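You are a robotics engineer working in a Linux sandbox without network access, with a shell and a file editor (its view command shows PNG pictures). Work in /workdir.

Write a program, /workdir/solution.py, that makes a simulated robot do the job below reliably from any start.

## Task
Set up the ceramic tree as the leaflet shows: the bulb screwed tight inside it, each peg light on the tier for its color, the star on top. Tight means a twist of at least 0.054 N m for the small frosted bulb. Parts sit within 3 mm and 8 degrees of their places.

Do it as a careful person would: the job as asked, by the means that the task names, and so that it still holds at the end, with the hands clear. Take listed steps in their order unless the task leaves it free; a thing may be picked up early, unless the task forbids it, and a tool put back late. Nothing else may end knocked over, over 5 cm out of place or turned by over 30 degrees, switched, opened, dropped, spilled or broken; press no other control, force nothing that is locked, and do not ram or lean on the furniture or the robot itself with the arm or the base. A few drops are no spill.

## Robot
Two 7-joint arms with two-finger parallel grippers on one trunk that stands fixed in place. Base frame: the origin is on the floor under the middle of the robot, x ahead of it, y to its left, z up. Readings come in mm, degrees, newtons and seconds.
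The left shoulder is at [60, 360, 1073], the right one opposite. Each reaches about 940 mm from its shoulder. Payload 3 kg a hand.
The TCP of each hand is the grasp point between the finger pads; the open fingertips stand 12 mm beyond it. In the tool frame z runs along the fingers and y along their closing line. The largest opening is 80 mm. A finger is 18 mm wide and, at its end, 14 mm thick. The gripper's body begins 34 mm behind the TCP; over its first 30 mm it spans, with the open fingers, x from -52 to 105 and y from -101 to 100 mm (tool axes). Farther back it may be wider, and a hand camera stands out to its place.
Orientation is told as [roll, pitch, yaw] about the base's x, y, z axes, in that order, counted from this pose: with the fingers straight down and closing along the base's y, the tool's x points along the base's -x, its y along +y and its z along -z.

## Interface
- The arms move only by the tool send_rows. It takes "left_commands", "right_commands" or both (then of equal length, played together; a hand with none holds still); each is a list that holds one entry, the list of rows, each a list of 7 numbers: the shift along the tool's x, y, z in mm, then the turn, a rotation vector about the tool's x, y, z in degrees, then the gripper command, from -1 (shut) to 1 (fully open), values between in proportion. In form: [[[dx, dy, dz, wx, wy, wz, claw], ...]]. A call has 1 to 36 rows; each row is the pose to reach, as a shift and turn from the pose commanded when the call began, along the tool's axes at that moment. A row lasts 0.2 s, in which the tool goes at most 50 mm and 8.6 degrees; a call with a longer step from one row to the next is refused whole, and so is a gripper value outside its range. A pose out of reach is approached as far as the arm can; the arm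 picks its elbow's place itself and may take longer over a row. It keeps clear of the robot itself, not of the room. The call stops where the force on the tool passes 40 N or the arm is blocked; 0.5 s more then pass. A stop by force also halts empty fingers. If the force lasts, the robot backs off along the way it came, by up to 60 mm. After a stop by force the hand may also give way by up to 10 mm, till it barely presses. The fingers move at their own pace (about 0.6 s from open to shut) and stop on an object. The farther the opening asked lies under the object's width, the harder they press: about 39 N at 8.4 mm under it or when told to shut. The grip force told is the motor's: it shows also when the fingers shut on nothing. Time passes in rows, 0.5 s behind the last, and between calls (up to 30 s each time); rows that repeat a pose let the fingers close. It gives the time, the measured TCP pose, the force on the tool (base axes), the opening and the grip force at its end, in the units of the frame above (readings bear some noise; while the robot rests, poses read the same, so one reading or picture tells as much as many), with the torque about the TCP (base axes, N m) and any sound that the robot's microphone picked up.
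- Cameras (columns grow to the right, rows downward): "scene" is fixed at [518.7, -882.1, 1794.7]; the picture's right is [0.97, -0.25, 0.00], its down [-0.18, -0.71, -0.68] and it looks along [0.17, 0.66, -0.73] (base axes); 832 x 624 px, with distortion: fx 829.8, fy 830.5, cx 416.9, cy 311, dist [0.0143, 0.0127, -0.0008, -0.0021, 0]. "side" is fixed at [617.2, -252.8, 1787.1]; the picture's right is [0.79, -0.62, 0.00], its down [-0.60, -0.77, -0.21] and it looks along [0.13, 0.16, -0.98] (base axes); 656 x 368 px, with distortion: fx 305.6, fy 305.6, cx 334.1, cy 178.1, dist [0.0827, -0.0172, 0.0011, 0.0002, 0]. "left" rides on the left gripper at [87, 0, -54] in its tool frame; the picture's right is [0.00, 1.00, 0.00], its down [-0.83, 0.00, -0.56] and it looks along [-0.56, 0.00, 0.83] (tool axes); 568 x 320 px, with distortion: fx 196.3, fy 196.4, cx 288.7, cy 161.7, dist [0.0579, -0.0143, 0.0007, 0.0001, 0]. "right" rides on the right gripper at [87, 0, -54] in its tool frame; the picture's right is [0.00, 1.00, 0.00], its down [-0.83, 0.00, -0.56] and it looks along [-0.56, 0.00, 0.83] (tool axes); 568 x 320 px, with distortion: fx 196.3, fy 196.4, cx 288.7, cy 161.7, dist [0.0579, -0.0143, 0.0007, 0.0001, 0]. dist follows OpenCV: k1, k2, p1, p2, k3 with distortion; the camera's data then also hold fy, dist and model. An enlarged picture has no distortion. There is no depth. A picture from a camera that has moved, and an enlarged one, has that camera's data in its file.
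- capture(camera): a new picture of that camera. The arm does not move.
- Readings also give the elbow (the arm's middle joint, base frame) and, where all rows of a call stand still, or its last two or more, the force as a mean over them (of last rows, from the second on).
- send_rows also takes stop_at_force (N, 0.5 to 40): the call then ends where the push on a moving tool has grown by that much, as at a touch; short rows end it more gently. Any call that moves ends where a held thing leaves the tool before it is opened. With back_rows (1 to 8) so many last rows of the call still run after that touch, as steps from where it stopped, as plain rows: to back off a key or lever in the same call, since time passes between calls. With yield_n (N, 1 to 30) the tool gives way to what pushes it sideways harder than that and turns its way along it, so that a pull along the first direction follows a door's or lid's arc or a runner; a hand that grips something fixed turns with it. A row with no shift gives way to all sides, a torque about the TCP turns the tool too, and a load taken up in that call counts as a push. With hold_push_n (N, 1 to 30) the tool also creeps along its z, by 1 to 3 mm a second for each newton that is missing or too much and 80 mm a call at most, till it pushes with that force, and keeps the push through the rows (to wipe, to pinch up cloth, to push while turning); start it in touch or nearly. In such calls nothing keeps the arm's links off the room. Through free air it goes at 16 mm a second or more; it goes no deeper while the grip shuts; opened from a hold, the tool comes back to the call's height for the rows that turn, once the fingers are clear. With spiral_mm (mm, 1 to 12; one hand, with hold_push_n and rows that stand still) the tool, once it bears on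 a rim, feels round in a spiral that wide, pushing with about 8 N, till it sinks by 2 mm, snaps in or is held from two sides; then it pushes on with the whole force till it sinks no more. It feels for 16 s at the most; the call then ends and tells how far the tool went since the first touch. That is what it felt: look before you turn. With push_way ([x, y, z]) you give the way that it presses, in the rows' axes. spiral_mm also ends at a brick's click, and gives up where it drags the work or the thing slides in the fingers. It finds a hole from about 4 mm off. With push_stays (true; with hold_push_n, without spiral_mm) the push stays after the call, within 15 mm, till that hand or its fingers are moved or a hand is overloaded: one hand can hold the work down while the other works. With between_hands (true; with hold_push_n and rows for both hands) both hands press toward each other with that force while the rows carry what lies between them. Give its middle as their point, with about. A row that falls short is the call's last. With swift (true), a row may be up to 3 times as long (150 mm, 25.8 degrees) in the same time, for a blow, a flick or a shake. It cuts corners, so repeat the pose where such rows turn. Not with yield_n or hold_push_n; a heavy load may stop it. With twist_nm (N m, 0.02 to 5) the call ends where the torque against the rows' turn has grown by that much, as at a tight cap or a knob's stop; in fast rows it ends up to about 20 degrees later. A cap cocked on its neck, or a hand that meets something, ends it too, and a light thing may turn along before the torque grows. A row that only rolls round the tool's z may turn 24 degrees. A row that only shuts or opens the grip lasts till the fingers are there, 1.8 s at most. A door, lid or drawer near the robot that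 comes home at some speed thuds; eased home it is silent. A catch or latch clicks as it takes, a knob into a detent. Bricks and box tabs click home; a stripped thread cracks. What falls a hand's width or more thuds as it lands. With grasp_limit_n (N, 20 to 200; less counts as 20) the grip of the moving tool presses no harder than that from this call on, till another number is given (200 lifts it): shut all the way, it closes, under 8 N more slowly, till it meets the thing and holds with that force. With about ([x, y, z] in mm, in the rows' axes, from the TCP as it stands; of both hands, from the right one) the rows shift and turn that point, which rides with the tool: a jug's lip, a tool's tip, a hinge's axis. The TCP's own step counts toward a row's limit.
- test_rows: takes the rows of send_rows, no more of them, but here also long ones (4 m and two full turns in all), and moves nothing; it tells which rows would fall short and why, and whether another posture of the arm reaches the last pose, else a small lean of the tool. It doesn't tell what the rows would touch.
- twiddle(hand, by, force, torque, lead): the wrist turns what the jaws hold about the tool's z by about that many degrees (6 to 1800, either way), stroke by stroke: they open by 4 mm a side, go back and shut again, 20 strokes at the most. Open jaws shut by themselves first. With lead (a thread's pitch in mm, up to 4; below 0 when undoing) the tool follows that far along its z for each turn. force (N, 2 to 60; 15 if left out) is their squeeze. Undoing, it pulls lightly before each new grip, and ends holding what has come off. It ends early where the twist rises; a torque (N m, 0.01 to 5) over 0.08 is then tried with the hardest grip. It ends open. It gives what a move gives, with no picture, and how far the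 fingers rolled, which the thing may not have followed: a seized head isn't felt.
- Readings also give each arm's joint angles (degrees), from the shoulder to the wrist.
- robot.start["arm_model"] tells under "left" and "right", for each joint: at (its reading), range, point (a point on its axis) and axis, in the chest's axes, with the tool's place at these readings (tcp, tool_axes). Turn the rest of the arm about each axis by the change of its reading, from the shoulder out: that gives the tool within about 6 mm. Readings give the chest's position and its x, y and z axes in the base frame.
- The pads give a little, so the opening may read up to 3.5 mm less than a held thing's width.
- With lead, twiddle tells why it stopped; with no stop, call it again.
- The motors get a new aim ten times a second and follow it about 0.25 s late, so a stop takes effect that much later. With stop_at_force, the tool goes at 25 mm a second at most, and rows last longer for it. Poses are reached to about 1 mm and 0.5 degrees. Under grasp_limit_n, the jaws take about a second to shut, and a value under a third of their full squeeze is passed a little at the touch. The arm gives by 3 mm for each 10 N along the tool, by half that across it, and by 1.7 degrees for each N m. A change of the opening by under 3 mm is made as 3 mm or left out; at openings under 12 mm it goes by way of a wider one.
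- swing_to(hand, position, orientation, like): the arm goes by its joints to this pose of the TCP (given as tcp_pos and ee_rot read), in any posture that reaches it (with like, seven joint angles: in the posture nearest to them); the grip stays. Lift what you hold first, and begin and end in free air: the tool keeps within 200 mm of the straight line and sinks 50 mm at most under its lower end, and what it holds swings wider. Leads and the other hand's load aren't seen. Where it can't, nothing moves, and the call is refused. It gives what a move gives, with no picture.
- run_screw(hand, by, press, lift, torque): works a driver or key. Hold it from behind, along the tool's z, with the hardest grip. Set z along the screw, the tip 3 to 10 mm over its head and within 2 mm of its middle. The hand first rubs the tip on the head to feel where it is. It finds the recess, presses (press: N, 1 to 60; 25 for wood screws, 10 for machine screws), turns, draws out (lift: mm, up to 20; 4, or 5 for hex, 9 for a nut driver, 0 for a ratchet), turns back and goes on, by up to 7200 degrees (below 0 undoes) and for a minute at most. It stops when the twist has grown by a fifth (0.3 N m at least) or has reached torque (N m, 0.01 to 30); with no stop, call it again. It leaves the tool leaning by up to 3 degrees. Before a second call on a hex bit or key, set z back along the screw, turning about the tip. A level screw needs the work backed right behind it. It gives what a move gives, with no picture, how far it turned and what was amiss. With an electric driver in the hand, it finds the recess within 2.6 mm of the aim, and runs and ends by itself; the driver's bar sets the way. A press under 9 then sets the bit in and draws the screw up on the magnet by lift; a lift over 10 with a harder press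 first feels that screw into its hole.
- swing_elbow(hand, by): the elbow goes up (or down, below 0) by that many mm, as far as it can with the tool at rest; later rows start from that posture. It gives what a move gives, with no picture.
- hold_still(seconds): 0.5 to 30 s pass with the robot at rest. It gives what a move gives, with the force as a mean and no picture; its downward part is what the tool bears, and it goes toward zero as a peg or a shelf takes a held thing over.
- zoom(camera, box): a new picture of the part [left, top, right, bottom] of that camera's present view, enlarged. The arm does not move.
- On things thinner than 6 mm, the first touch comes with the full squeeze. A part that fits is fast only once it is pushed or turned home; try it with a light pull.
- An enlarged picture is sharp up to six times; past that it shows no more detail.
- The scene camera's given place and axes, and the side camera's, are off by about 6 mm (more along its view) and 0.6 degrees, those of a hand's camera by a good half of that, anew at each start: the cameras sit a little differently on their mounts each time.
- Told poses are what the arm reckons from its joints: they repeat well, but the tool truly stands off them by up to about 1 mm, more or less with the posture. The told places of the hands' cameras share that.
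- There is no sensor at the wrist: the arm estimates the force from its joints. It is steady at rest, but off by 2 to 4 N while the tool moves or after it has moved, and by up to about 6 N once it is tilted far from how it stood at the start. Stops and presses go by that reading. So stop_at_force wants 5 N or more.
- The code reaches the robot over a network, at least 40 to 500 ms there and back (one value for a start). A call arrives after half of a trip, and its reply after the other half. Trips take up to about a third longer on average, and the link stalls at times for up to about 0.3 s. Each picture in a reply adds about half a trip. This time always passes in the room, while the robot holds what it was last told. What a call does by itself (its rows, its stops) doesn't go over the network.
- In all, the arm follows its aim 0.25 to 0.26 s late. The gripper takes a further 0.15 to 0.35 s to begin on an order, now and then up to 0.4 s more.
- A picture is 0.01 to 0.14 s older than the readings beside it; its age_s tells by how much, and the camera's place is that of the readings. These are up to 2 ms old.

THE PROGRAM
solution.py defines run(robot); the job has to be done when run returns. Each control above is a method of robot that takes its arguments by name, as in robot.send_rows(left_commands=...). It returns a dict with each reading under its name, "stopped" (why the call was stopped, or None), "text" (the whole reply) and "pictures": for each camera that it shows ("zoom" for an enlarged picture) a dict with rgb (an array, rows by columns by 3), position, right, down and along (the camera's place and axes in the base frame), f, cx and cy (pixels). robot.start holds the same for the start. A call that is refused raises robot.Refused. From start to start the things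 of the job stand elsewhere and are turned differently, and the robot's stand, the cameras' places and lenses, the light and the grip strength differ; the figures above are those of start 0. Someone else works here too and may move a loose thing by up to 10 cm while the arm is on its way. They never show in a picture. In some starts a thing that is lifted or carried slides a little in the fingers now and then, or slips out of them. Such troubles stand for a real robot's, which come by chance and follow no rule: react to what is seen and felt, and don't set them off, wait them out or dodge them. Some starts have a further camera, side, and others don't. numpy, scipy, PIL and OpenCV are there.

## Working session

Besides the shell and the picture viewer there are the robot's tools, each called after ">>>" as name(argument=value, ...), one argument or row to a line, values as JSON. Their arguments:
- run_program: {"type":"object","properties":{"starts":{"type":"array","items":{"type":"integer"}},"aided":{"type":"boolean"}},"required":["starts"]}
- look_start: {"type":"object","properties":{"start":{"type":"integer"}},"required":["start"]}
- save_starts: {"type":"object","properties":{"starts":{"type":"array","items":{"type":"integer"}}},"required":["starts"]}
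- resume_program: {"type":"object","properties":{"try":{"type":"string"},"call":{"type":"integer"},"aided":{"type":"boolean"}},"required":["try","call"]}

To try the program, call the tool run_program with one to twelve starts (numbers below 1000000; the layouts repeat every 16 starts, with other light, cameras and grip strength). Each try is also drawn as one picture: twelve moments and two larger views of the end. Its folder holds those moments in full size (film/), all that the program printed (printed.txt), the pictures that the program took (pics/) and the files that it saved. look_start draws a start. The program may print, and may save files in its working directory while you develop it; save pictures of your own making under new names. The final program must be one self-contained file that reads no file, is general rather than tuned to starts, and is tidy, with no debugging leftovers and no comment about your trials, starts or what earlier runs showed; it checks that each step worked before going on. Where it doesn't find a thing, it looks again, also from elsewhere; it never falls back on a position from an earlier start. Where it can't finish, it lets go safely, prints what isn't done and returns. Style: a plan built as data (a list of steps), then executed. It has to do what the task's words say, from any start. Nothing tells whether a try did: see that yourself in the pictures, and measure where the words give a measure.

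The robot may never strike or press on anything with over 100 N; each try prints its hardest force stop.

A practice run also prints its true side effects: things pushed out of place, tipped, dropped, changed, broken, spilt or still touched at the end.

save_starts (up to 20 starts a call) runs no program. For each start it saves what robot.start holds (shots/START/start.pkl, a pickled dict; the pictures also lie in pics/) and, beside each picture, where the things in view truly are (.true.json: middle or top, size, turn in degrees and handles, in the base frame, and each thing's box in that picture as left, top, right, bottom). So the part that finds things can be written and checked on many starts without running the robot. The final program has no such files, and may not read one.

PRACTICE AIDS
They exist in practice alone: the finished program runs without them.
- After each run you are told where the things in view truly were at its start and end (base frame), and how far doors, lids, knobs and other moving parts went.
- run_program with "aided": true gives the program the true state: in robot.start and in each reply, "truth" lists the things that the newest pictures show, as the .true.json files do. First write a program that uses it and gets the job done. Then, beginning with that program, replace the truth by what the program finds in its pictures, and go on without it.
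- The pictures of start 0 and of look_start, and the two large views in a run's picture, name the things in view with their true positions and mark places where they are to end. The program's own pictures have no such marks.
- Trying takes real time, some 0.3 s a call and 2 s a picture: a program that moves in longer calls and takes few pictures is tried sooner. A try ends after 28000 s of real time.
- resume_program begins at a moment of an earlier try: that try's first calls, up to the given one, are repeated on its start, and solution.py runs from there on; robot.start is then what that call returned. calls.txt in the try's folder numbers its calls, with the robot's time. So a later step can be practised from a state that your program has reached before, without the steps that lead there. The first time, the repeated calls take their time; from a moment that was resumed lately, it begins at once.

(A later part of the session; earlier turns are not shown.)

```bash
cd /workdir && cat src/f_scene.py
```

```text
# ------------------------------------------------------------------------------------------------ planning

COUNTS = {"star": 1, "bulb": 1, **{tier.colour: tier.holes for tier in TIERS[:3]}}
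LOOKS = (80.0, 25.0)        # how far back from its grip a part is looked at
LEAD_IN = [(0, 0, 32), (5, 26, 32), (10, 52, 32)]     # the way back from over a seat to where it is first looked at
RETREAT = 55.0
VANTAGE_LEANS = [(0, False), (20, False), (35, False), (25, True), (45, True)]
TIGHT = 3.5                 # the cost from which on a move leaves little room
STROKE = 25.0               # how far the shut fingers draw a part; one that rolls follows half as far


@dataclass(eq=False)
class Move:
    """A planned transfer; `spin` turns the part's frame as the grip needs it, and `goal` is for that frame."""
    hand: Hand
    part: Part
    grip: Grip
    spin: np.ndarray
    goal: np.ndarray
    base: Part
    cost: float

    @property
    def take(self):
        return self.part.pose @ self.spin @ self.grip.approach

    @property
    def give(self):
        return self.goal @ self.grip.tool

    @property
    def hover(self):
        return hover_over(self.part, self.base)


def hover_over(part, base):
    if base and part.base is base:
        return 5.0
    return HANDLING[part.kind].heights[0] if base else 12.0


class Scene:
    """What is known about the things on the table, and which moves that allows."""

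    def __init__(self, hands):
        self.hands, self.parts, self.ground, self.gaugings = hands, [], None, 0

    def one(self, kind):
        for part in self.parts:
            if part.kind == kind:
                return part
        raise Trouble(f"no {kind} is in sight")

    def loose(self, *kinds):
        return [part for part in self.parts if part.kind in kinds and part.base is None]

    def riders(self, part):
        return [rider for other in self.parts if other.base is part for rider in (other, *self.riders(other))]

    def set_pose(self, part, pose):
        for rider in self.riders(part):
            rider.pose = pose @ inv(part.pose) @ rider.pose
        part.pose = pose

    def level(self, height):
        """Sets the table's height, and lets the parts that are about there rest on it, on a board or in its holes."""
        self.ground.height = height
        for part in self.parts:
            standing = (0, BOARD_HIGH - STEM) if part.kind in PEG_COLOURS else (0,)
            for rise in standing if part.upright else (0, BOARD_LOW, BOARD_HIGH):
                if part.base is None and abs(height + rise - part.lowest()) < 4.4:
                    self.set_pose(part, shifted(part.pose, (height + rise - part.lowest()) * UP))

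    def gauge(self, part):
        """Corrects the table's height from a part that was seen from close by, if it rests on the bare table."""
        error = part.lowest() - self.ground.height
        if abs(error) < 7 and part.base is None and self.ground.bare(part.middle):
            self.gaugings += 1
            self.level(self.ground.height + error * max(1 / (self.gaugings + 0.2), 0.3))

    @contextmanager
    def supposing(self, poses=(), without=()):
        """For a while, some parts are elsewhere and others are gone."""
        before = [(part, part.pose) for part in self.parts]
        for part, pose in poses:
            self.set_pose(part, pose)
        self.parts = [part for part in self.parts if part not in without]
        try:
            yield
        finally:
            self.parts = [part for part, _ in before]
            for part, pose in before:
                part.pose = pose

    def space(self, carried=None):
        """The space among the parts; for a carried part, without it, what it bears and what it turns in."""
        gone = [carried, *self.riders(carried)] if carried else []
        if carried and carried.kind == "tree" and carried.base:
            gone += [carried.base, *self.riders(carried.base)]
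        return Space(self.ground, [part for part in self.parts if part not in gone])

    def seats(self, kind, tight=True):
        """The part that takes one of this kind, and the poses in it that are still free.

        A peg's pose tells from which side the hand comes: from straight outside, or if `tight` also from farther round.
        """
        if kind == "bulb":
            return self.one("stand"), self.one("stand").pose @ frame(BULB_LOOSE * UP) @ SPINS
        if kind == "tree":
            return self.one("stand"), self.one("stand").pose @ frame(TREE_SEAT * UP) @ SPINS[::2]
        tree, tier = self.one("tree"), next(tier for tier in TIERS if tier.colour == kind)
        taken = [place_of(inv(tree.pose) @ part.pose) for part in self.riders(tree)]
        feet = [foot for foot in tier.mouths() - STEM * UP if all(norm(foot - other) > 15 for other in taken)]
        if kind == "star":
            return tree, tree.pose @ frame(feet[0]) @ SPINS[::12]
        asides = range(-45, 46, 15) if tight else (-14, -7, 0, 7, 14)
        poses = [frame(foot, yaw=bearing(-foot) + aside) for foot in feet for aside in asides]
        return tree, tree.pose @ np.array(poses)

    def seat_near(self, part):
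        """The free seat that a loose part may be in, to judge by where it is; None if there is none."""
        _, seats = self.seats(part.kind)
        gaps = norm(carry(seats, [part.shape.middle * UP])[:, 0] - part.middle, axis=1)
        return seats[np.argmin(gaps + apart(seats, part.pose)[1] / 1000)] if gaps.min() < 16 else None

    def footing(self, base):
        """The frame that a place to set a part down keeps to: the base's, or else the table's."""
        return base.pose if base else frame(self.ground.height * UP)

    @staticmethod
    def pick_costs(space, hand, grip, kind, poses):
        lift = HANDLING[kind].lift
        stops = [(back, 0) for back in (80, 55, 30, 15, 0)] + [(0, lift / 2), (0, lift)]
        return space.cost(hand, grip, poses @ grip.approach, stops, load_balls(kind, inv(grip.tool)))

    @staticmethod
    def place_costs(space, hand, grip, kind, goals, hover):
        stops = [(RETREAT, 0), (RETREAT / 2, 0), (0, 0), (0, hover / 2), (0, hover)]
        if kind not in BIG_PARTS:
            stops += [np.add(stop, (0, hover, 0)) for stop in LEAD_IN]
        return space.cost(hand, grip, goals @ grip.tool, stops, load_balls(kind, inv(grip.tool)))

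    def holds(self, part, direct=True):
        """Yields, the better grips first, each (hand, grip, poses, costs) with which the part can be picked up."""
        space = self.space(part)
        for grip in HANDLING[part.kind].grips(part.upright, direct):
            poses = equal_poses(part, levelled=not grip.direct)
            for hand in self.hands:
                costs = self.pick_costs(space, hand, grip, part.kind, poses)
                if np.isfinite(costs).any():
                    yield hand, grip, poses[np.isfinite(costs)], costs[np.isfinite(costs)]

    def ready(self, part):
        """Whether the part can be picked up so that it can go straight to its seat."""
        return any(costs.min() < 2 for _, _, _, costs in self.holds(part))

    def can_hold(self, part, limit=np.inf):
        """Whether the part can be picked up in any way that costs less than the limit."""
        return any(grip.handicap + costs.min() < limit for _, grip, _, costs in self.holds(part, direct=False))

    def moves(self, part, goals, base=None):
        """The ways to bring a part to one of the goals, the best first."""
        space, found = self.space(part), []
        for hand, grip, poses, picks in self.holds(part, direct=base is not None):
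            if found and grip.handicap > min(move.cost for move in found):
                break
            aims = goals @ levelling(part) if grip.levels else goals
            places = self.place_costs(space, hand, grip, part.kind, aims, hover_over(part, base))
            turns = hand.roll(poses @ grip.approach)[:, None] - hand.roll(aims @ grip.tool)
            costs = grip.handicap + picks[:, None] + places + np.abs(turns) / 500
            for pick, place in zip(*np.unravel_index(np.argsort(costs, axis=None)[:3], costs.shape)):
                if np.isfinite(costs[pick, place]):
                    spin = inv(part.pose) @ poses[pick]
                    found.append(Move(hand, part, grip, spin, aims[place], base, costs[pick, place]))
        return sorted(found, key=lambda move: move.cost)

    def vantages(self, part):
        """Up to two (hand, tool pose) from which a small part is in plain sight, from different sides."""
        space, options = self.space(part), []
        for hand, (lean, flipped) in itertools.product(self.hands, VANTAGE_LEANS):
            tools = backed(frame(part.middle) @ SPINS[::2] @ hold(lean, 0, flipped=flipped), LOOKS[0])
            sight = balls_at(np.linspace(place_of(hand.mount), LOOKS[0] * UP, 14, endpoint=False), 2)
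            ways = unit(part.middle - place_of(tools @ hand.mount))
            costs = space.cost(hand, hand.grip, tools, [(0, 0)], sight) + np.abs(elevation(ways) + 40) / 50
            options += [option for option in zip(costs, ways, itertools.repeat(hand), tools) if np.isfinite(option[0])]
        if not options:
            return []
        _, way, hand, tool = min(options, key=lambda option: option[0])
        costs = [cost + 3 * abs(other_way @ way - 0.4) + 0.6 * (other is not hand)
                 for cost, other_way, other, _ in options]
        return [(hand, tool), options[np.argmin(costs)][2:]]

    def seat_moves(self, part, tight=True):
        base, seats = self.seats(part.kind, tight)
        return [move for move in self.moves(part, seats, base) if tight or move.cost < TIGHT]

    def way(self, move):
        """All stops of a move from where its hand is now; None if things are in the way."""
        hand, grip, part = move.hand, move.grip, move.part
        take, give = move.take, move.give
        lifted, aimed = backed(take, rise=lift_of(move)), first_aim(give, part.kind, move.hover)
        there = self.space().route(hand, grip, hand.tool, backed(take, LOOKS[0]))
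        over = there and self.space(part).route(hand, grip, lifted, aimed, load_balls(part.kind, inv(grip.tool)))
        return over and [*there, take, lifted, *over, give, backed(give, RETREAT)]

    def best_turn(self, parts, tight):
        """A pose of the tree on its stand that lets one of these parts be set in, with many more seats in reach."""
        tree, kind = self.one("tree"), parts[0].kind
        usable = {(hand, grip) for part in parts for hand, grip, _, _ in itertools.islice(self.holds(part), 4)}

        def merit(pose):
            with self.supposing([(tree, pose)]):
                space, (_, seats) = self.space(), self.seats(kind, tight)
                costs = np.min([self.place_costs(space, hand, grip, kind, seats, HANDLING[kind].heights[0])
                                for hand, grip in usable], axis=0)
                _, holes = np.unique(place_of(seats).round(), axis=0, return_inverse=True)
            return sum(max(0.0, 1 - costs[holes == hole].min() / 5) for hole in set(holes))

        poses = frame(place_of(tree.pose), yaw=yaw_of(tree.base.pose)) @ SPINS[::2]
        turns = np.abs(wrapped(yaw_of(poses) - yaw_of(tree.pose)))
        merits = np.array([merit(pose) if usable and turn > 15 else 0 for pose, turn in zip(poses, turns)])
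        for k in [k for k in np.argsort(turns / 2000 - merits) if merits[k] > 0][:4]:
            with self.supposing([(tree, poses[k])]):
                if any(self.way(move) for part in parts for move in self.seat_moves(part, tight)[:3]):
                    return poses[k]
        return None

    def finished(self, site):
        """Supposes the stand at the site with the tree on it, unless they are there already."""
        stand, tree = self.one("stand"), self.one("tree")
        there = tree.base and norm(place_of(tree.pose) - place_of(stand.pose)) < TREE_SEAT + 10
        return self.supposing([] if there else [(stand, frame(site)), (tree, frame(site + TREE_SEAT * UP))])

    def at_turn_of(self, part, site):
        """Supposes the stand and the tree where they will be when this small part's turn comes."""
        return self.supposing([(self.one("stand"), frame(site))]) if part.kind == "bulb" else self.finished(site)

    def stranded(self, site):
        """The small parts that could not be picked up any more when their turn comes, whichever others go first."""
        left, gone = [part for part in self.loose(*COUNTS) if part.kind != "star" or not part.upright], []
        while True:
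            before = len(gone)
            for part in left:
                with self.at_turn_of(part, site), self.supposing(without=gone):
                    gone += [part] if self.ready(part) else []
            left = [part for part in left if part not in gone]
            if len(gone) == before:
                return left

    def screw_moves(self):
        """The ways to take the bulb from above with room to turn it, the best first."""
        bulb, found = self.one("bulb"), []
        space, poses = self.space(bulb), frame(place_of(bulb.pose)) @ SPINS
        for hand in self.hands:
            costs = space.cost(hand, SCREW_GRIP, poses @ SCREW_GRIP.tool, [(80, 0), (40, 0), (0, 0), (-8, 0)])
            costs = np.max([np.roll(costs, step) for step in range(-1, 11)], axis=0)
            found += [Move(hand, bulb, SCREW_GRIP, inv(bulb.pose) @ pose, pose, None, cost)
                      for pose, cost in zip(poses, costs) if np.isfinite(cost)]
        return sorted(found, key=lambda move: move.cost)

    def suits(self, site):
        """Whether the whole job can be done with the stand at this site, once the small parts are out of the way."""
        stand, tree, bulb, star = (self.one(kind) for kind in ("stand", "tree", "bulb", "star"))
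        with self.supposing(without=self.loose(*PEG_COLOURS)):
            with self.supposing([(stand, frame(site)), (bulb, frame(site + BULB_LOOSE * UP))]):
                if not (self.screw_moves() and self.moves(tree, self.seats("tree")[1], stand)):
                    return False
                with self.finished(site):
                    if not self.ready(star):
                        return False
            with self.supposing(without=[bulb]):
                return bool(norm(site - place_of(stand.pose)) < 10 or self.moves(stand, frame(site) @ SPINS)
                            or self.pulling_moves())

    def spots(self, step):
        """Places all over the table, with their level distances from the shoulders."""
        spots = lattice((220, step), (480, step), (0, 1)) + [self.hands[0].shoulder[0] + 620, 0, self.ground.height]
        return spots, cdist(spots[:, :2], [hand.shoulder[:2] for hand in self.hands])

    def choose_site(self):
        """A place for the stand that both arms can work at, with as few small parts to clear away as can be."""
        stand, small = self.one("stand"), self.loose("bulb", *PEG_COLOURS)
        spots, reach = self.spots(10)
        spots[np.argmin(norm(spots - place_of(stand.pose), axis=1))] = place_of(stand.pose)
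        good = (reach.min(1) < 765) & (reach.max(1) < 860) & (self.ground.inside(spots) > 80)
        spots, reach = spots[good], reach[good]
        with self.supposing(without=[stand, *self.riders(stand), *small]):
            room = self.space().room(spots)
        offsets = np.array([part.middle for part in small]).reshape(-1, 1, 3)[..., :2] - spots[:, :2]
        gaps = norm(offsets, axis=2)
        cost = np.sum((gaps < 108) + 0.6 * ((gaps < 200) & (offsets[..., 0] > 20)), axis=0)
        cost += np.maximum(reach - 720, 0).sum(1) / 100 + np.maximum(90 - room, 0) / 20
        cost += norm(spots - place_of(stand.pose), axis=1) > 1
        for k in [k for k in np.argsort(cost) if room[k] > 71][:60]:
            if self.suits(spots[k]):
                return spots[k]
        raise Trouble("there is no room for the stand")

    def resting_places(self, hand):
        """Tool poses at which the held part rests as it did before: at free spots if it is small, and where it was."""
        tool, pose, _ = hand.source
        before, space = Part(hand.load.kind, pose), self.space(hand.load)
        spots, reach = self.spots(20)
        spots = spots[(space.room(spots) > 50) & (self.ground.inside(spots) > 60) & (reach.min(1) < 760)]
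        if before.kind in BIG_PARTS or not len(spots):
            return [tool]
        rest = shifted(tool, -np.r_[before.middle[:2], before.lowest()])
        nearest = spots[np.argsort(norm(spots - place_of(hand.tool), axis=1))[:30]]
        tools = np.vstack([frame(spot) @ SPINS[::2] @ rest for spot in nearest])
        costs = space.cost(hand, hand.grip, tools, [(0, 2), (0, 40), (35, 2)]) + apart(tools, hand.tool)[1] / 90
        return [*(tools[k] for k in np.argsort(costs)[:3] if np.isfinite(costs[k])), tool]

    def parking_moves(self, part, site, avoid=()):
        """The ways to set a small part down, as it stands or lies, where it will be ready for the tree."""
        able = {hand for hand, _, _, _ in self.holds(part, direct=False)}
        if not able:
            return []
        spots, reach = self.spots(20)
        reach = reach[:, [hand in able for hand in self.hands]].min(1)
        good = (reach < 790) & (norm(spots - site, axis=1) > 125)
        good &= self.ground.inside(spots) > (35 if part.upright else 60)
        spots, reach = spots[good], reach[good]
        room = self.space(part).room(spots)
        cost = norm(spots - part.middle, axis=1) / 200 + np.maximum(60 - room, 0) / 15 + np.maximum(reach - 720, 0) / 50
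        for place in (part.middle, *part.past, *avoid):
            cost += np.maximum(110 - norm(spots - place, axis=1), 0) / 20
        face = 0 if HANDLING[part.kind].round else np.copysign(90, part.pose[2, 1])
        rest = np.eye(4) if part.upright else frame(pitch=90) @ frame(-part.shape.middle * UP, yaw=face)
        rest = shifted(rest, -lowest_point(rest, part.shape.balls) * UP)
        order = [k for k in np.argsort(cost) if room[k] > 32]
        for k in order[:15] + order[15:190:5]:
            goals = frame(spots[k]) @ SPINS @ rest
            with self.at_turn_of(part, site):
                space = self.space(part)
                later = np.min([self.pick_costs(space, hand, grip, part.kind, goals) for hand in self.hands
                                for grip in HANDLING[part.kind].grips(part.upright, True)], axis=0)
            later = np.max([np.roll(later, turn) for turn in (-1, 0, 1)], axis=0)
            moves = self.moves(part, goals[later < 1.6]) if later.min() < 1.6 else []
            if moves:
                return moves
        return []

    def drawing_moves(self, part, hands, grips, track):
        """The ways to press shut fingers on a part and draw them along a track of its poses."""
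        space, spin = self.space(part), inv(part.pose) @ track[0]
        moves = [Move(hand, part, grip, spin, track[-1], None,
                      grip.handicap + space.cost(hand, grip, track @ grip.tool, [(80, 0), (40, 0), (0, -1)]).max())
                 for hand, grip in itertools.product(hands, grips)]
        return [move for move in moves if np.isfinite(move.cost)]

    def slides_freely(self, part, track):
        """For each pose of a track, whether the part gets there on the table and without meeting anything."""
        free = self.space(part).ball_gaps(shifted(track, 2 * UP), part.shape.balls) > 0
        return np.logical_and.accumulate(free & (self.ground.inside(place_of(track)) > 20))

    def rolling_moves(self, part):
        """The ways to roll a lying round part toward a place where it can be picked up."""
        if part.upright or not HANDLING[part.kind].round:
            return []
        pose, found = equal_poses(part, levelled=True)[0], []
        for stroke in np.outer((-STROKE, STROKE), pose[:3, 1]):
            track = np.array([shifted(pose, share * stroke) for share in (0.15, 0.5, 0.85, 1.15)])
            steps = self.slides_freely(part, track[1:]).sum()
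            with self.supposing([(part, track[steps])]):
                helps = steps and self.can_hold(part)
            found += self.drawing_moves(part, self.hands, rolling_grips(part.shape), track) if helps else []
        return sorted(found, key=lambda move: move.cost)

    def pulling_moves(self):
        """The ways to pull the stand nearer by its rim, if it is at the end of both arms' reach."""
        stand, found = self.one("stand"), []
        lines = [(place_of(stand.pose) - hand.shoulder) * [1, 1, 0] for hand in self.hands]
        if norm(lines, axis=1).min() < 850:
            return []
        for (hand, line), turn, aside in itertools.product(zip(self.hands, lines), (0, -15, 15), (0, -25, 25)):
            pose = frame(place_of(stand.pose), yaw=bearing(line) + turn)
            stroke = carry(frame(yaw=turn + aside), -STROKE * unit(line))
            track = np.array([shifted(pose, share * stroke) for share in (0, 0.5, 1)])
            if self.slides_freely(stand, track[1:]).all():
                moves = self.drawing_moves(stand, [hand], pulling_grips(), track)
                found += [replace(move, cost=move.cost + abs(aside) / 20) for move in moves]
        return sorted(found, key=lambda move: move.cost)

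    def unmounting_moves(self, parts, site, origin):
        """The ways to set the tree aside, where it first stood or on the bare table, so that a part can be parked."""
        tree = self.one("tree")
        spots, reach = self.spots(20)
        spots = spots[(self.space(tree).room(spots) > 95) & (self.ground.inside(spots) > 60) & (reach.min(1) < 760)]
        spots = spots[norm(spots - site, axis=1) > 200]
        for spot in [origin, *spots[np.argsort(-cdist(spots, [parts[0].middle])[:, 0])[::8][:4]]]:
            with self.supposing([(tree, frame(spot))]):
                clear = all(norm((part.middle - spot)[:2]) > 75 for part in self.loose(*COUNTS))
                helps = clear and any(self.parking_moves(part, site) for part in parts)
            moves = self.moves(tree, frame(spot) @ SPINS[::2]) if helps else []
            if moves:
                return moves
        return []


def load_balls(kind, grasp):
    """The balls of a held part in the tool's frame."""
    return Part(kind, grasp).balls()


def lift_of(move):
    if move.part.base:
        return move.hover if move.base else HANDLING[move.part.kind].heights[0]
    return HANDLING[move.part.kind].lift


def first_aim(give, kind, hover):
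    """Where the carrying ends: over the goal for the big parts, with a view of it for the small ones."""
    over = backed(give, rise=hover)
    return over if kind in BIG_PARTS else backed(over, *LEAD_IN[-1])
```

```bash
cd /workdir && cat src/d_arms.py && cat src/e_plan.py
```

```text
# ------------------------------------------------------------------------------------------------ arms

UPPER_ARM, FOREARM, WRIST_OFFSET, HAND_LENGTH = 326.6, 392.7, 88.0, 207.0
# Parts of a hand's picture as (left, top, right, bottom), in focal lengths from its centre.
WIDE_WINDOW = (-0.793, -0.651, 0.796, 0.246)    # shows the table but not the fingers
FINGER_WINDOW = (-0.482, 0.175, 0.485, 0.72)


class Trouble(Exception):
    """Something did not go as planned."""


def camera_of(picture):
    camera, axes = frame(picture["position"]), [picture[way] for way in ("right", "down", "along")]
    camera[:3, :3] = Rotation.from_matrix(np.transpose(axes)).as_matrix()
    return camera


class Hand:
    """One arm with its gripper and camera."""

    def __init__(self, robot, name):
        self.robot, self.name, self.side = robot, name, 1 if name == "left" else -1
        self.shoulder = np.add(robot.start["chest position"], robot.start["arm_model"][name]["point"][1])
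        self.home = tool_frame(self.shoulder + [430, 90 * self.side, 30])
        self.note(robot.start)
        self.aim = self.tool    # the pose that the arm holds to, which is what rows count from
        self.lens = robot.start["pictures"][name]
        self.mount = inv(self.tool) @ camera_of(self.lens)
        self.gain = self.home_joints = None
        self.opening = min(self.width, 80.0)
        self.grip = Grip(np.eye(4), 0, air=50)
        self.load = self.grasp = self.source = None
        self.way_out, self.mishaps = [], []

    def note(self, reply):
        self.reply = reply
        self.tool = tool_frame(self.reading("tcp_pos"), self.reading("ee_rot"))
        self.width = float(self.reading("width"))

    def reading(self, name):
        return np.array(self.reply[f"{self.name}_{name}"], float)

    def call(self, control, **arguments):
        try:
            reply = getattr(self.robot, control)(**arguments)
        except self.robot.Refused as refusal:
            raise Trouble(f"{control} was refused: {refusal}") from refusal
        if "clock" in reply:
            self.note(reply)
        return reply

    def wrist(self, tools, swing=0.0):
        """Roughly where the wrist joint is for these tool poses, and its axis; the arm may swing it round the tool."""
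        along = axis_of(tools)
        flange = place_of(tools) - HAND_LENGTH * along
        axis = unit(np.cross(flange - self.shoulder, along))
        axis = axis * np.cos(np.radians(swing)) + np.cross(along, axis) * np.sin(np.radians(swing))
        return flange - WRIST_OFFSET * np.cross(along, axis), axis

    def joints(self, tools):
        """Roughly where the wrist and the elbow are for these tool poses."""
        wrist = self.wrist(tools)[0] - self.shoulder
        span, line = norm(wrist, axis=-1, keepdims=True), unit(wrist)
        run = (UPPER_ARM ** 2 - FOREARM ** 2 + span ** 2) / (2 * span)
        elbow = line * run + unit(UP - line * line[..., 2:]) * np.sqrt(np.maximum(UPPER_ARM ** 2 - run ** 2, 0))
        return self.shoulder + wrist, self.shoulder + elbow

    def middle_yaw(self, tools):
        """The yaw at which the last joint is in the middle of its range."""
        return bearing(place_of(tools) - self.shoulder) - 45 * self.side

    def roll(self, tools):
        return wrapped(bearing(-tools[..., :3, 0]) - self.middle_yaw(tools))

    def strain(self, tools):
        """How awkward these poses are for the arm: near 0 at ease, infinite out of reach."""
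        wrist, elbow = self.joints(tools)
        span, roll = norm(wrist - self.shoulder, axis=-1), np.abs(self.roll(tools))
        forward = np.sum(axis_of(tools) * unit((wrist - self.shoulder) * [1, 1, 0]), axis=-1)
        bend = elevation(wrist - elbow) + np.degrees(np.arctan2(-axis_of(tools)[..., 2], forward)) - 12
        cost = np.interp(span, [680, 704, 716], [0, 0.6, 2]) + (roll / 150) ** 4 + np.maximum(5 - bend, 0) / 50
        return np.where((span < 716) & (roll < 152) & (bend > -24), cost, np.inf)

    @contextmanager
    def minding(self, tool):
        """Remembers this tool pose if there is trouble."""
        try:
            yield
        except Trouble:
            self.mishaps.append(tool)
            raise

    def wariness(self, tools):
        """A cost for poses like those at which something went wrong before."""
        gaps = [apart(tools, mishap) for mishap in self.mishaps]
        return sum(1.2 * np.exp(-(shift / 25) ** 2 - (turn / 20) ** 2) for shift, turn in gaps)

    def path(self, stops, step, turn):
        """Poses on eased straight legs from the first stop through the others, at most `step` and `turn` apart."""
        stops = np.array(stops)
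        values = np.c_[place_of(stops), orientation_of(stops)[:, :2], self.middle_yaw(stops) + self.roll(stops)]
        legs = []
        for start, end in zip(values, values[1:]):
            count = int(1.5 * max(norm(end[:3] - start[:3]) / step, norm(end[3:] - start[3:]) / turn)) + 1
            share = np.arange(1, count + 1)[:, None] / count
            legs.append(start + (end - start) * share ** 2 * (3 - 2 * share))
        values = np.vstack(legs)
        poses = shifted(np.tile(np.eye(4), (len(values), 1, 1)), values[:, :3])
        poses[:, :3, :3] = Rotation.from_euler("xyz", values[:, 3:], degrees=True).as_matrix()
        return poses @ FINGERS_DOWN

    def rows(self, poses):
        relative = inv(self.aim) @ np.array(poses)
        turns = Rotation.from_matrix(relative[:, :3, :3]).as_rotvec(degrees=True)
        for before, turn in zip(turns, turns[1:]):
            if norm(turn - before) > 180:
                turn -= 360 * unit(turn)
        return np.c_[place_of(relative), turns, np.full(len(turns), self.opening / 40 - 1)]

    def act(self, control, **arguments):
        """Runs a control after which the arm holds to where it has come."""
        reply = self.call(control, **arguments)
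        self.aim = self.tool
        return reply

    def send(self, poses, **options):
        """Sends poses as rows, and tells why the arm stopped if it did."""
        short = max(apart(self.tool, poses[-1])) < 25
        stopped = self.act("send_rows", **{f"{self.name}_commands": [self.rows(poses).tolist()]}, **options)["stopped"]
        if not (stopped or "hold_push_n" in options):
            if short or self.force() > 7:
                self.aim = poses[-1]
            elif self.miss(poses[-1]) < 2.5:
                self.aim = blend(poses[-1], self.tool, 0.25)
        return stopped

    def can_follow(self, stops):
        poses = self.path([self.tool, *stops], 60, 25)
        rows = self.rows(poses)[np.unique(np.linspace(0, len(poses) - 1, 36).round().astype(int))]
        with suppress(Trouble):
            reply = self.call("test_rows", **{f"{self.name}_commands": [rows.tolist()]})
            return f"{self.name} hand would fall short" not in reply
        return True

    def force(self):
        return norm(self.reading("contact_force"))

    def miss(self, tool):
        return norm(place_of(self.tool) - place_of(tool))

    def at_home(self):
        return max(apart(self.tool, self.home)) < 13

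    def move(self, *stops, speed=40.0, exact=False):
        """Goes through the stops at up to `speed` mm a row; if `exact`, it makes up for what it missed the last by."""
        poses = [*self.path([self.tool, *stops], speed, 8.0), stops[-1], stops[-1]]
        while poses:
            count = np.sum(np.cumsum(norm(self.rows(poses[:36])[:, 3:6], axis=1) > 170) == 0)
            stopped = self.send(poses[:count])
            if self.load and (self.width < 3 or "left the tool" in (stopped or "")):
                kind, self.load = self.load.kind, None
                raise Trouble(f"the {kind} part slipped out of the fingers")
            if stopped or self.miss(poses[count - 1]) > 12 or self.force() > 22:
                raise Trouble(f"the {self.name} arm was held up")
            poses = poses[count:]
        if exact and self.miss(stops[-1]) > 1.1:
            self.aim = self.tool
            self.send([stops[-1]] * 2)

    def feel_to(self, tool):
        """Goes slowly to a pose, or till the tool touches something."""
        self.send(self.path([self.tool, tool], max(3, self.miss(tool) / 20), 8.0), stop_at_force=7)

    def set_fingers(self, opening, **options):
        self.opening = opening
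        self.send([self.aim] * 4, **options)

    def ease_posture(self):
        """At home: brings the joints back to how they first stood there."""
        joints = self.reading("joint angles")
        if self.home_joints is None:
            self.home_joints = joints
        elif np.abs(joints - self.home_joints).max() > 15:
            self.act("swing_to", hand=self.name, position=place_of(self.home).tolist(), orientation=[0, 0, 0],
                     like=self.home_joints.tolist())

    def zoom(self, window):
        box = np.multiply(window, self.lens["f"]) + [self.lens["cx"], self.lens["cy"]] * 2
        picture = self.call("zoom", camera=self.name, box=box.round().astype(int).tolist())["pictures"]["zoom"]
        if self.gain is None:
            self.gain = 1 / table_colour(picture["rgb"].astype(np.float32))
        load = Part(self.load.kind, self.tool @ self.grasp).hulls() if self.load else []
        return View(picture, self.tool @ self.mount, self.tool, self.gain, self.width, load)

    def look(self, points, margin):
        """An enlarged picture that shows these points and `margin` mm round them."""
        local = carry(inv(self.tool @ self.mount), points)
        depth = np.maximum(local[:, 2:], 30)
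        low, high = ((local[:, :2] - margin) / depth).min(0), ((local[:, :2] + margin) / depth).max(0)
        corner, size = np.divide([(-self.lens["cx"], -self.lens["cy"]), self.lens["rgb"].shape[1::-1]], self.lens["f"])
        half = size * np.clip(np.max((high - low) / size), 1 / 6, 1) / 2
        middle = np.clip((low + high) / 2, corner + half, corner + size - half)
        return self.zoom([*(middle - half), *(middle + half)])

    def calibrate(self):
        """Finds how the camera truly sits on the gripper, and tells whether that worked."""
        if self.gain is None:
            self.zoom(WIDE_WINDOW)
        mount, agreed = true_mount(self.zoom(FINGER_WINDOW))
        if agreed > 0.6:
            self.mount = mount
        return agreed > 0.6


# ------------------------------------------------------------------------------------------------ grips

@dataclass(eq=False)
class Grip:
    """A way to hold a part: `tool` is the tool's pose in the part's frame."""
    tool: np.ndarray
    width: float
    handicap: float = 0.0
    direct: bool = True     # whether the part can go to its seat in this grip
    skew: float = 0.0       # by how much the closing fingers turn a lying part
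    air: float = 12.0

    @property
    def opening(self):
        return self.width + self.air + 0.4 * abs(self.skew)

    @property
    def levels(self):
        """Whether a part that lay aslant is set down level from this grip."""
        return not self.direct and abs(self.tool[2, 1]) < 0.5

    @property
    def approach(self):
        return swivelled(self.tool, self.skew)


def hold(lean, height, ahead=0.0, spin=0.0, flipped=False):
    """The fingers lean toward the part's axis, which passes `ahead` of the TCP; the camera is low unless flipped."""
    return frame(yaw=spin) @ tool_frame((-ahead, 0, height), (0, -lean, 0)) @ frame(yaw=180 * flipped)


def swivelled(tool, turn):
    """A hold on a lying part, turned about the vertical."""
    pivot = tool[2, 3] * UP
    return frame(pivot, roll=turn) @ shifted(tool, -pivot)


def tip_depth(lean):
    """How far the fingertips are under the TCP in a hold on a lying part."""
    return 9.5 * np.sin(np.radians(lean)) + 6.5 * abs(np.cos(np.radians(lean))) + 2.5


def hold_lying(lean, height, radius, flipped=False):
    """A hold in which the fingertips stay just over what the part lies on."""
    return hold(lean, height, tip_depth(lean) + 1 - 0.87 * radius, flipped=flipped)


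def standing_grips(width, height, ahead):
    """Grips on a standing round part; those that open less far, or that can only park it, come second."""
    holds = [(hold(lean, height, ahead), handicap, True) for lean, handicap in ((26, 0), (31, 0.2), (20, 0.3))]
    holds += [(hold(lean, height, min(lean, 5), flipped=True), 0.6 + lean / 100, False) for lean in (0, 25, 35, 41, 46)]
    holds.append((hold(47, height - 4.5, 10, flipped=True), 1.9, False))
    return [Grip(tool, width, handicap + extra, direct, air=air)
            for tool, handicap, direct in holds for air, extra in ((12, 0), (7, 0.45))]


def lying_grips(radius, length, necks, leans):
    """Grips across a lying round part at its (height, width) necks, of which the first is the best, and end to end."""
    grips = [Grip(hold_lying(lean, necks[0][0], radius), necks[0][1], 0.6 + max(lean - 50, 0) / 12) for lean in leans]
    for lean, flipped in itertools.product((40, 50, 70, 90, 110, 130, 140), (False, True)):
        handicap = 1 + abs(lean - 90) / 100
        grips += [Grip(hold_lying(lean, height, radius, flipped), width, handicap + 0.7 * rank + abs(skew) / 15,
                       False, skew, 10) for rank, (height, width) in enumerate(necks) for skew in range(-60, 61, 15)]
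        endwise = swivelled(hold_lying(lean, length / 2, radius, flipped), 90)
        grips += [Grip(shifted(endwise, (0, aside, 0)), length, handicap + 0.9 + abs(aside) / 5, False)
                  for aside in ((-5.5, 0, 5.5) if 60 < lean < 120 else (0,))]
    return grips


def flat_star_grips():
    """Grips on the tips of the two level arms of a star that lies on either face."""
    return [Grip(frame(yaw=spin) @ hold_lying(lean, 43.7, 4.3, flipped), 40, 1 + abs(lean - 50) / 100,
                 direct=lean < 61 and not flipped)
            for spin in (90, -90) for lean in (40, 45, 53, 60, 90, 120, 140) for flipped in (False, True)]


def rolling_grips(shape):
    """Shut fingers that touch the top of a lying round part."""
    return [Grip(hold(lean, shape.middle, tip_depth(lean) + shape.balls[:, 3].max(), flipped=flipped), 0,
                 abs(lean - 90) / 30, False, air=3)
            for lean in (50, 70, 90, 110, 130) for flipped in (False, True)]


def pulling_grips():
    """Shut fingers hooked behind the near side of the stand's rim."""
    grips = []
    for lean, flipped in itertools.product((42, 50), (False, True)):
        ahead = 29 + 9.5 * np.sin(np.radians(lean)) - 6.5 * np.cos(np.radians(lean))
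        tool = hold(lean, RIM_TOP + tip_depth(90 - lean) - 2.5, ahead, flipped=flipped)
        grips.append(Grip(tool, 0, 0.5 * flipped, False, air=3))
    return grips


@dataclass
class Handling:
    standing: list  # grips
    lying: list
    force: float
    lift: float     # how far it is raised before it is carried
    heights: tuple  # how far above its seat it is aimed, is checked for having gone in, and is let go
    speed: float
    round: bool = True
    sight: tuple = (25, STEM)   # the radius and the height of a ring round its seat that must be in the picture

    def grips(self, upright, direct):
        grips = self.standing if upright else self.standing + self.lying
        return sorted((grip for grip in grips if grip.direct or not direct), key=lambda grip: grip.handicap)


PEG_HANDLING = Handling(standing_grips(11.6, 26.7, 7),
                        lying_grips(5.9, 39, [(21, 11.6), (13, 11.6), (29, 11.6)], (45, 53, 60)),
                        20, 46, (14.5, 6, 1.4), 30)
HANDLING = {
    **{colour: PEG_HANDLING for colour in PEG_COLOURS},
    "bulb": Handling(standing_grips(22, 33, 5), lying_grips(11, 53, [(31, 22), (7, 11.4)], (40, 45, 53)),
                     20, 46, (11, 1.5, 0.3), 30, sight=(50, -20)),
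    "star": Handling([Grip(hold(lean, 39, 0, spin, flipped), 8, lean / 80 + 0.2 * flipped, air=16)
                      for lean in (0, 15, 25) for spin in (0, 180) for flipped in (False, True)],
                     flat_star_grips(), 20, 40, (15, 5.5, 1.5), 25, False),
    "stand": Handling([Grip(hold(lean, height, flipped=flipped), 22, lean / 100 + 0.1 * flipped + (lean > 40))
                       for lean, height in ((0, 48), (15, 49.5), (22, 50), (30, 50.2), (38, 50.2), (46, 50.2))
                       for flipped in (False, True)], [], 200, 12, (12, 0, 0), 18),
    "tree": Handling([Grip(hold(0, 197, spin=spin), 18, air=18) for spin in range(0, 360, 30)], [],
                     200, 12, (63, 4, 0), 16, False),
}
SCREW_GRIP = Grip(hold(0, 35), 22, air=14)


def levelling(part):
    """The turn about its middle that brings a round part level if it lies aslant, with its x axis pointing down."""
    slant, middle = 90 - tilt_of(part.pose), part.shape.middle * UP
    return frame(middle, pitch=slant if HANDLING[part.kind].round and abs(slant) < 21 else 0) @ frame(-middle)


def equal_poses(part, levelled):
    """The poses that look like the part's; in the first, a round part's x axis points down."""
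    if not HANDLING[part.kind].round:
        return part.pose[None]
    return part.pose @ frame(yaw=bearing(-part.pose[2])) @ (levelling(part) if levelled else np.eye(4)) @ SPINS


# ------------------------------------------------------------------------------------------------ free space

ROOMY = 12.0    # a gap that needs no care


def gripper_boxes(grip):
    """(corner, corner, rounding) of boxes that hold the gripper, with some air, while its fingers move."""
    inner, outer = grip.width / 2, grip.opening / 2
    boxes = [((-9, inner, -6), (9, outer + 15, 12), 2.5), ((-11, inner + 9, -34), (11, outer + 27, -6), 2.0)]
    boxes += [(np.multiply(low, (1, -1, 1)), np.multiply(high, (1, -1, 1)), edge) for low, high, edge in boxes]
    return boxes + [((-23, -104, -62), (23, 104, -31), 8.0), ((-33, -105, -118), (33, 105, -56), 10.0),
                    ((-56, -16, -94), (-25, 16, -48), 3.0)]


WRIST_BALLS = np.array([(95, 0, -69, 27), (45, 0, -90, 14), (65, 0, -82, 14),
                        (0, 0, -150, 60), (0, 0, -210, 70)], float)


class Space:
    """The room that is left between some parts, the ground and the far end of the work place."""

    def __init__(self, ground, parts):
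        self.ground, boards = ground, ground.balls()
        self.balls = np.vstack([boards, *(part.balls() + [0, 0, 0, self.berth(part)] for part in parts)])
        self.index, self.first_part = cKDTree(self.balls[:, :3]), len(boards)

    def berth(self, part):
        """A peg that stands free topples at a touch, and is given more room."""
        return 1.5 * (part.kind in PEG_COLOURS and part.upright and part.lowest() < self.ground.height + 5)

    def room(self, points):
        """The level distance from the points to the nearest thing."""
        return np.min(cdist(points[:, :2], self.balls[:, :2]) - self.balls[:, 3], axis=1)

    def gaps(self, tools, centres, radii, half=np.zeros(3)):
        """For each tool pose, the narrowest gap round its rounded boxes, which lie along the tool's axes.

        To come close to the table or a board does no harm, so gaps to these count up to 2 mm more.
        """
        count, flat = centres.shape[1], centres.reshape(-1, 3)
        pairs = cKDTree(flat).sparse_distance_matrix(self.index, norm(half) + radii.max() + 9 + ROOMY,
                                                     output_type="ndarray")
        owner, balls = pairs["i"] // count, self.balls[pairs["j"]]
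        local = np.einsum("nk,nkj->nj", balls[:, :3] - flat[pairs["i"]], tools[owner, :3, :3])
        near = norm(np.maximum(np.abs(local) - half, 0), axis=1) - radii[pairs["i"] % count] - balls[:, 3]
        extent = (np.abs(tools[:, :3, :3]) @ half)[:, None] + radii[:, None]
        height = centres[..., 2] - extent[..., 2] - self.ground.height
        behind = self.ground.far_end + 0.45 * height - centres[..., 0] - extent[..., 0]
        gaps = np.minimum(height + 2 * height.clip(0, 1), behind).min(1).clip(max=ROOMY)
        np.minimum.at(gaps, owner, near + 2 * near.clip(0, 1) * (pairs["j"] < self.first_part))
        return gaps

    def ball_gaps(self, tools, balls):
        return self.gaps(tools, carry(tools, balls[:, :3]), balls[:, 3])

    def arm_gaps(self, hand, grip, tools):
        wrist, elbow = hand.joints(tools)
        forearm = wrist[:, None] + unit(elbow - wrist)[:, None] * np.array([0, 70, 140, 210])[:, None]
        wrists = [hand.wrist(tools, swing) for swing in (-35, 0, 35)]
        bulges = np.stack([joint + 82 * axis for joint, axis in wrists], axis=1)
        gaps = [self.gaps(tools, forearm, np.full(4, 75.0)), self.gaps(tools, bulges[:, 1:2], np.full(1, 50.0)),
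                self.gaps(tools, bulges[:, ::2], np.full(2, 58.0)).clip(1), self.ball_gaps(tools, WRIST_BALLS)]
        for low, high, edge in gripper_boxes(grip):
            gaps.append(self.gaps(tools, carry(tools, [np.add(low, high) / 2]), np.array([edge]),
                                  np.abs(np.subtract(high, low)) / 2 - edge))
        return np.min(gaps, axis=0)

    def cost(self, hand, grip, tools, stops, load=None):
        """What it costs to pass the stops (back, rise, out) at each of these tool poses; `load` is held at the last."""
        paths = np.stack([backed(tools, *stop) for stop in stops], axis=1)
        cost = hand.strain(paths).max(1) + hand.wariness(tools)
        cost[(np.abs(tools[:, 2, 1]) > 0.14) | (tools[:, 2, 2] > -0.45)] = np.inf
        live = np.isfinite(cost)
        if live.any():
            gaps = self.arm_gaps(hand, grip, paths[live].reshape(-1, 4, 4)).reshape(-1, len(stops)).min(1)
            if load is not None:
                gaps = np.minimum(gaps, self.ball_gaps(paths[live, -1], load) + 2)
            cost[live] += np.where(gaps > 0.3, (1 - gaps / ROOMY) ** 2 + 2 * np.exp(-gaps.clip(0) / 1.2), np.inf)
        return cost

    def route(self, hand, grip, start, end, load=None):
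        """The stops of a short and low way between two tool poses that keeps clear of things; None if there is none."""
        low = min(start[2, 3], end[2, 3])
        for rise, pull in sorted(itertools.product((0, 20, 45, 80, 130, 190, 260, 330), (0, 60, 130, 200)),
                                 key=lambda option: option[0] + 1.5 * option[1]):
            vias = [shifted(tool, max(low + rise - tool[2, 3], 0) * UP
                            + pull * unit((hand.shoulder - place_of(tool)) * [1, 1, 0])) for tool in (start, end)]
            tools = np.vstack([start[None], hand.path([start, *vias, end], 12, 6)])
            wrong = ~np.isfinite(hand.strain(tools))
            if wrong[np.argmin(wrong):-1].any():
                continue
            gaps = self.arm_gaps(hand, grip, tools)
            if load is not None:
                gaps = np.minimum(gaps, self.ball_gaps(tools, load))
            need = [min(gaps[k], 4) - 1 + 0.15 * norm(place_of(tools) - place_of(tools[k]), axis=1) for k in (0, -1)]
            if np.all(gaps >= np.min(need, axis=0).clip(max=9)):
                return [via for via, tool in zip(vias, (start, end)) if norm(via - tool) > 1] + [end]
        return None
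```

```bash
cd /workdir && grep -nE "MOVE|TROUBLE|SLIDE|WORLD" runs/039_start5017/dbg.txt | cut -c1-220 | head -60; sed -n 1,5p lg.sh
```

```text
67:[  48  106.1] MOVE right yellow park up [685.3 -59.9 777.7] [  0. -26. 105.] -> [ 706.  -163.5  777.7] [  0. -26. 150.] cost 0.25 skew 0.0 w 11.6
84:[  64  145.9] MOVE left bulb park lying [688.6 345.4 765.1] [  0.    0.  -18.1] -> [599.9 420.  765.1] [  0.   -0.1 -15. ] cost 1.91 skew 0 w 22
103:[  83  190.5] MOVE right red park lying [ 758.6 -202.5  764.4] [-0.   0.  78.8] -> [ 760.5 -477.8  764.3] [-0.   1.7 75. ] cost 2.20 skew 0 w 11.6
111:[  88  203.1]   WORLD red peg light [ 746. -202.  769.] -> [ 736. -193.  756.] tcp dist 54
112:[  88  203.1]   WORLD red peg light [ 758. -204.  756.] -> [ 764. -205.  756.] tcp dist 40
114:[  88  203.1] TROUBLE run:2340 | bring_stand:2185 | free:2197 | <genexpr>:2197 | <genexpr>:2197 | park:2104 | transfer:2080 | pick:2425 | reach_for:1961 | move:2431 | move:1044 the right arm was held up
161:[ 120  275.3] MOVE right red park lying [ 735.4 -192.6  764.5] [  0.    0.  -22.9] -> [ 740.1 -479.6  764.5] [  0.   0. -30.] cost 3.21 skew 0.0 w 39
178:[ 137  318.4] MOVE right red park lying [ 763.6 -203.1  764.5] [ 0.   0.  74.8] -> [ 621.  -458.9  764.5] [-0. -3. 45.] cost 3.27 skew 0 w 11.6
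195:[ 154  358.3] MOVE right blue park up [757.  -23.8 777.3] [ -0. -20.  45.] -> [ 753.8 -183.5  777.3] [  0. -20.  30.] cost 0.33 skew 0.0 w 11.6
212:[ 168  386.8] MOVE right stand park up [867.4 -86.2 800.6] [  0. -30.  27.] -> [629.9 -10.  800.6] [  0. -30.  75.] cost 0.56 skew 0.0 w 22
231:[ 184  417.2] MOVE left bulb seat lying [601.1 420.8 766.4] [ -0.  45. -15.] -> [628.8  -5.2 823.1] [  0.  -45.  -74.3] cost 1.39 skew 0.0 w 22
264:[ 207  457.6] MOVE left bulb park up [630.7 -11.2 827.1] [  0.   0. -15.] -> [630.7 -11.2 827.1] [  0.   0. -15.] cost 0.12 skew 0.0 w 22
270:[ 213  531.9]   WORLD small frosted bulb [630. -11. 818.] -> [629. -11. 811.] tcp dist 8
278:[ 218  551.7]   WORLD white tree stand [630. -11. 774.] -> [636.  -7. 774.] tcp dist 41
279:[ 218  551.7]   WORLD small frosted bulb [629. -11. 811.] -> [636.  -7. 811.] tcp dist 7
297:[ 232  589.2] MOVE left tree seat up [781.  162.3 956.3] [  0.3  -0.1 -65.8] -> [635.   -7.2 979.5] [  0.    0.  -77.6] cost 0.01 skew 0.0 w 18
318:[ 249  625.2] MOVE right red seat up [ 609.  -207.5  776.8] [  0. -26.  75.] -> [636.2 -92.8 837.7] [ -0.1 -25.8  83.6] cost 0.29 skew 0.0 w 11.6
344:[ 269  655.6] MOVE right red seat up [ 718.7 -319.4  787.7] [  0. -20.   0.] -> [554.5 -33.1 838. ] [  0.2 -20.   18.4] cost 1.15 skew 0.0 w 11.6
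368:[ 289  688.9] MOVE right red seat up [ 619.1 -369.3  776.7] [  0. -26. -45.] -> [584.2  61.  837.8] [  0.3 -26.  -39.6] cost 1.21 skew 0.0 w 11.6
395:[ 311  735.2] MOVE left tree seat up [635.8  -6.7 980.8] [   0.2    0.1 -137.7] -> [636.5  -7.2 980.8] [  0.    0.  -17.6] cost 0.29 skew 0.0 w 18
420:[ 329  771.4] MOVE right red seat lying [ 621.8 -458.   765.7] [-0.  39.8 46.5] -> [548.8   3.4 831.6] [  0.  -53.2 -19.5] cost 3.11 skew 0.0 w 11.6
452:[ 357  828.2] MOVE left tree seat up [633.8  -7.8 981.2] [   0.1    0.1 -107.6] -> [634.4  -7.5 981.2] [  0.    0.  -47.6] cost 0.12 skew 0.0 w 18
475:[ 374  859.6] MOVE right red seat lying [ 742.2 -478.   765.7] [-0.  39.5 59.8] -> [551.2  19.  831.3] [ -0.2 -53.2 -24.4] cost 3.38 skew 0.0 w 11.6
509:[ 403  921.8] MOVE left tree seat up [633.4  -7.8 981. ] [  0.2  -0.  -77.6] -> [636.3  -7.4 981. ] [  0.    0.  -77.6] cost 0.07 skew 0.0 w 18
529:[ 420  955.9] MOVE right yellow seat up [ 648.4 -123.8  776.7] [  0. -26. 120.] -> [666.7 -65.2 883.3] [  0.  -25.8 118.7] cost 0.36 skew 0.0 w 11.6
554:[ 440  988.6] MOVE right yellow seat up [ 698.7 -165.   776.8] [  0. -20.  60.] -> [576.9 -37.1 883.9] [  0.1 -19.9  21.5] cost 0.88 skew 0.0 w 11.6
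579:[ 460 1019.6] MOVE right yellow seat up [ 768.7 -317.6  787.6] [  0. -26. -15.] -> [603.2  49.5 883.2] [  0.1 -26.  -47.4] cost 1.69 skew 0.0 w 11.6
606:[ 483 1065.7] MOVE left tree seat up [634.9  -7.4 981.1] [  0.1  -0.2 -46.1] -> [635.6  -7.6 981.1] [   0.     0.  -107.6] cost 0.13 skew 0.0 w 18
632:[ 501 1098.5] MOVE right yellow seat up [ 725.7 -376.4  787.6] [  0. -26.  90.] -> [689.3 -44.3 883.3] [  0.2 -25.9 133.4] cost 0.93 skew 0.0 w 11.6
660:[ 521 1131.7] MOVE right blue seat up [ 558.9 -162.7  776.6] [  0. -26.  90.] -> [600.7 -37.8 927.6] [  0.1 -25.9  42.3] cost 0.60 skew 0.0 w 11.6
684:[ 541 1162.2] MOVE right blue seat up [ 761.9 -186.2  776.7] [  0. -20. 120.] -> [679.3 -22.2 927.9] [ -0.3 -20.  155.5] cost 1.31 skew 0.0 w 11.6
708:[ 561 1194.2] MOVE right blue seat up [ 770.  -364.7  787.2] [  0.  -28.7 -40.9] -> [623.3  37.2 927.4] [ -0.2 -26.  -63.6] cost 2.86 skew 0.0 w 11.6
735:[ 584 1245.3] MOVE left star seat up [666.1 131.4 800.9] [  0.    0.  -96.5] -> [ 636.    -8.6 1008.4] [  -0.1   -0.  -167.6] cost 0.25 skew 0.0 w 8
#!/bin/bash
awk -v a=$2 -v b=$3 '{n=substr($0,2,4)+0} n>=a&&n<=b' runs/$1*/dbg.txt | grep -v "^\[.*\]       [a-z]* \[.*tilt [0-9]* " | grep -v "      miss" | cut -c1-${W:-200}
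```

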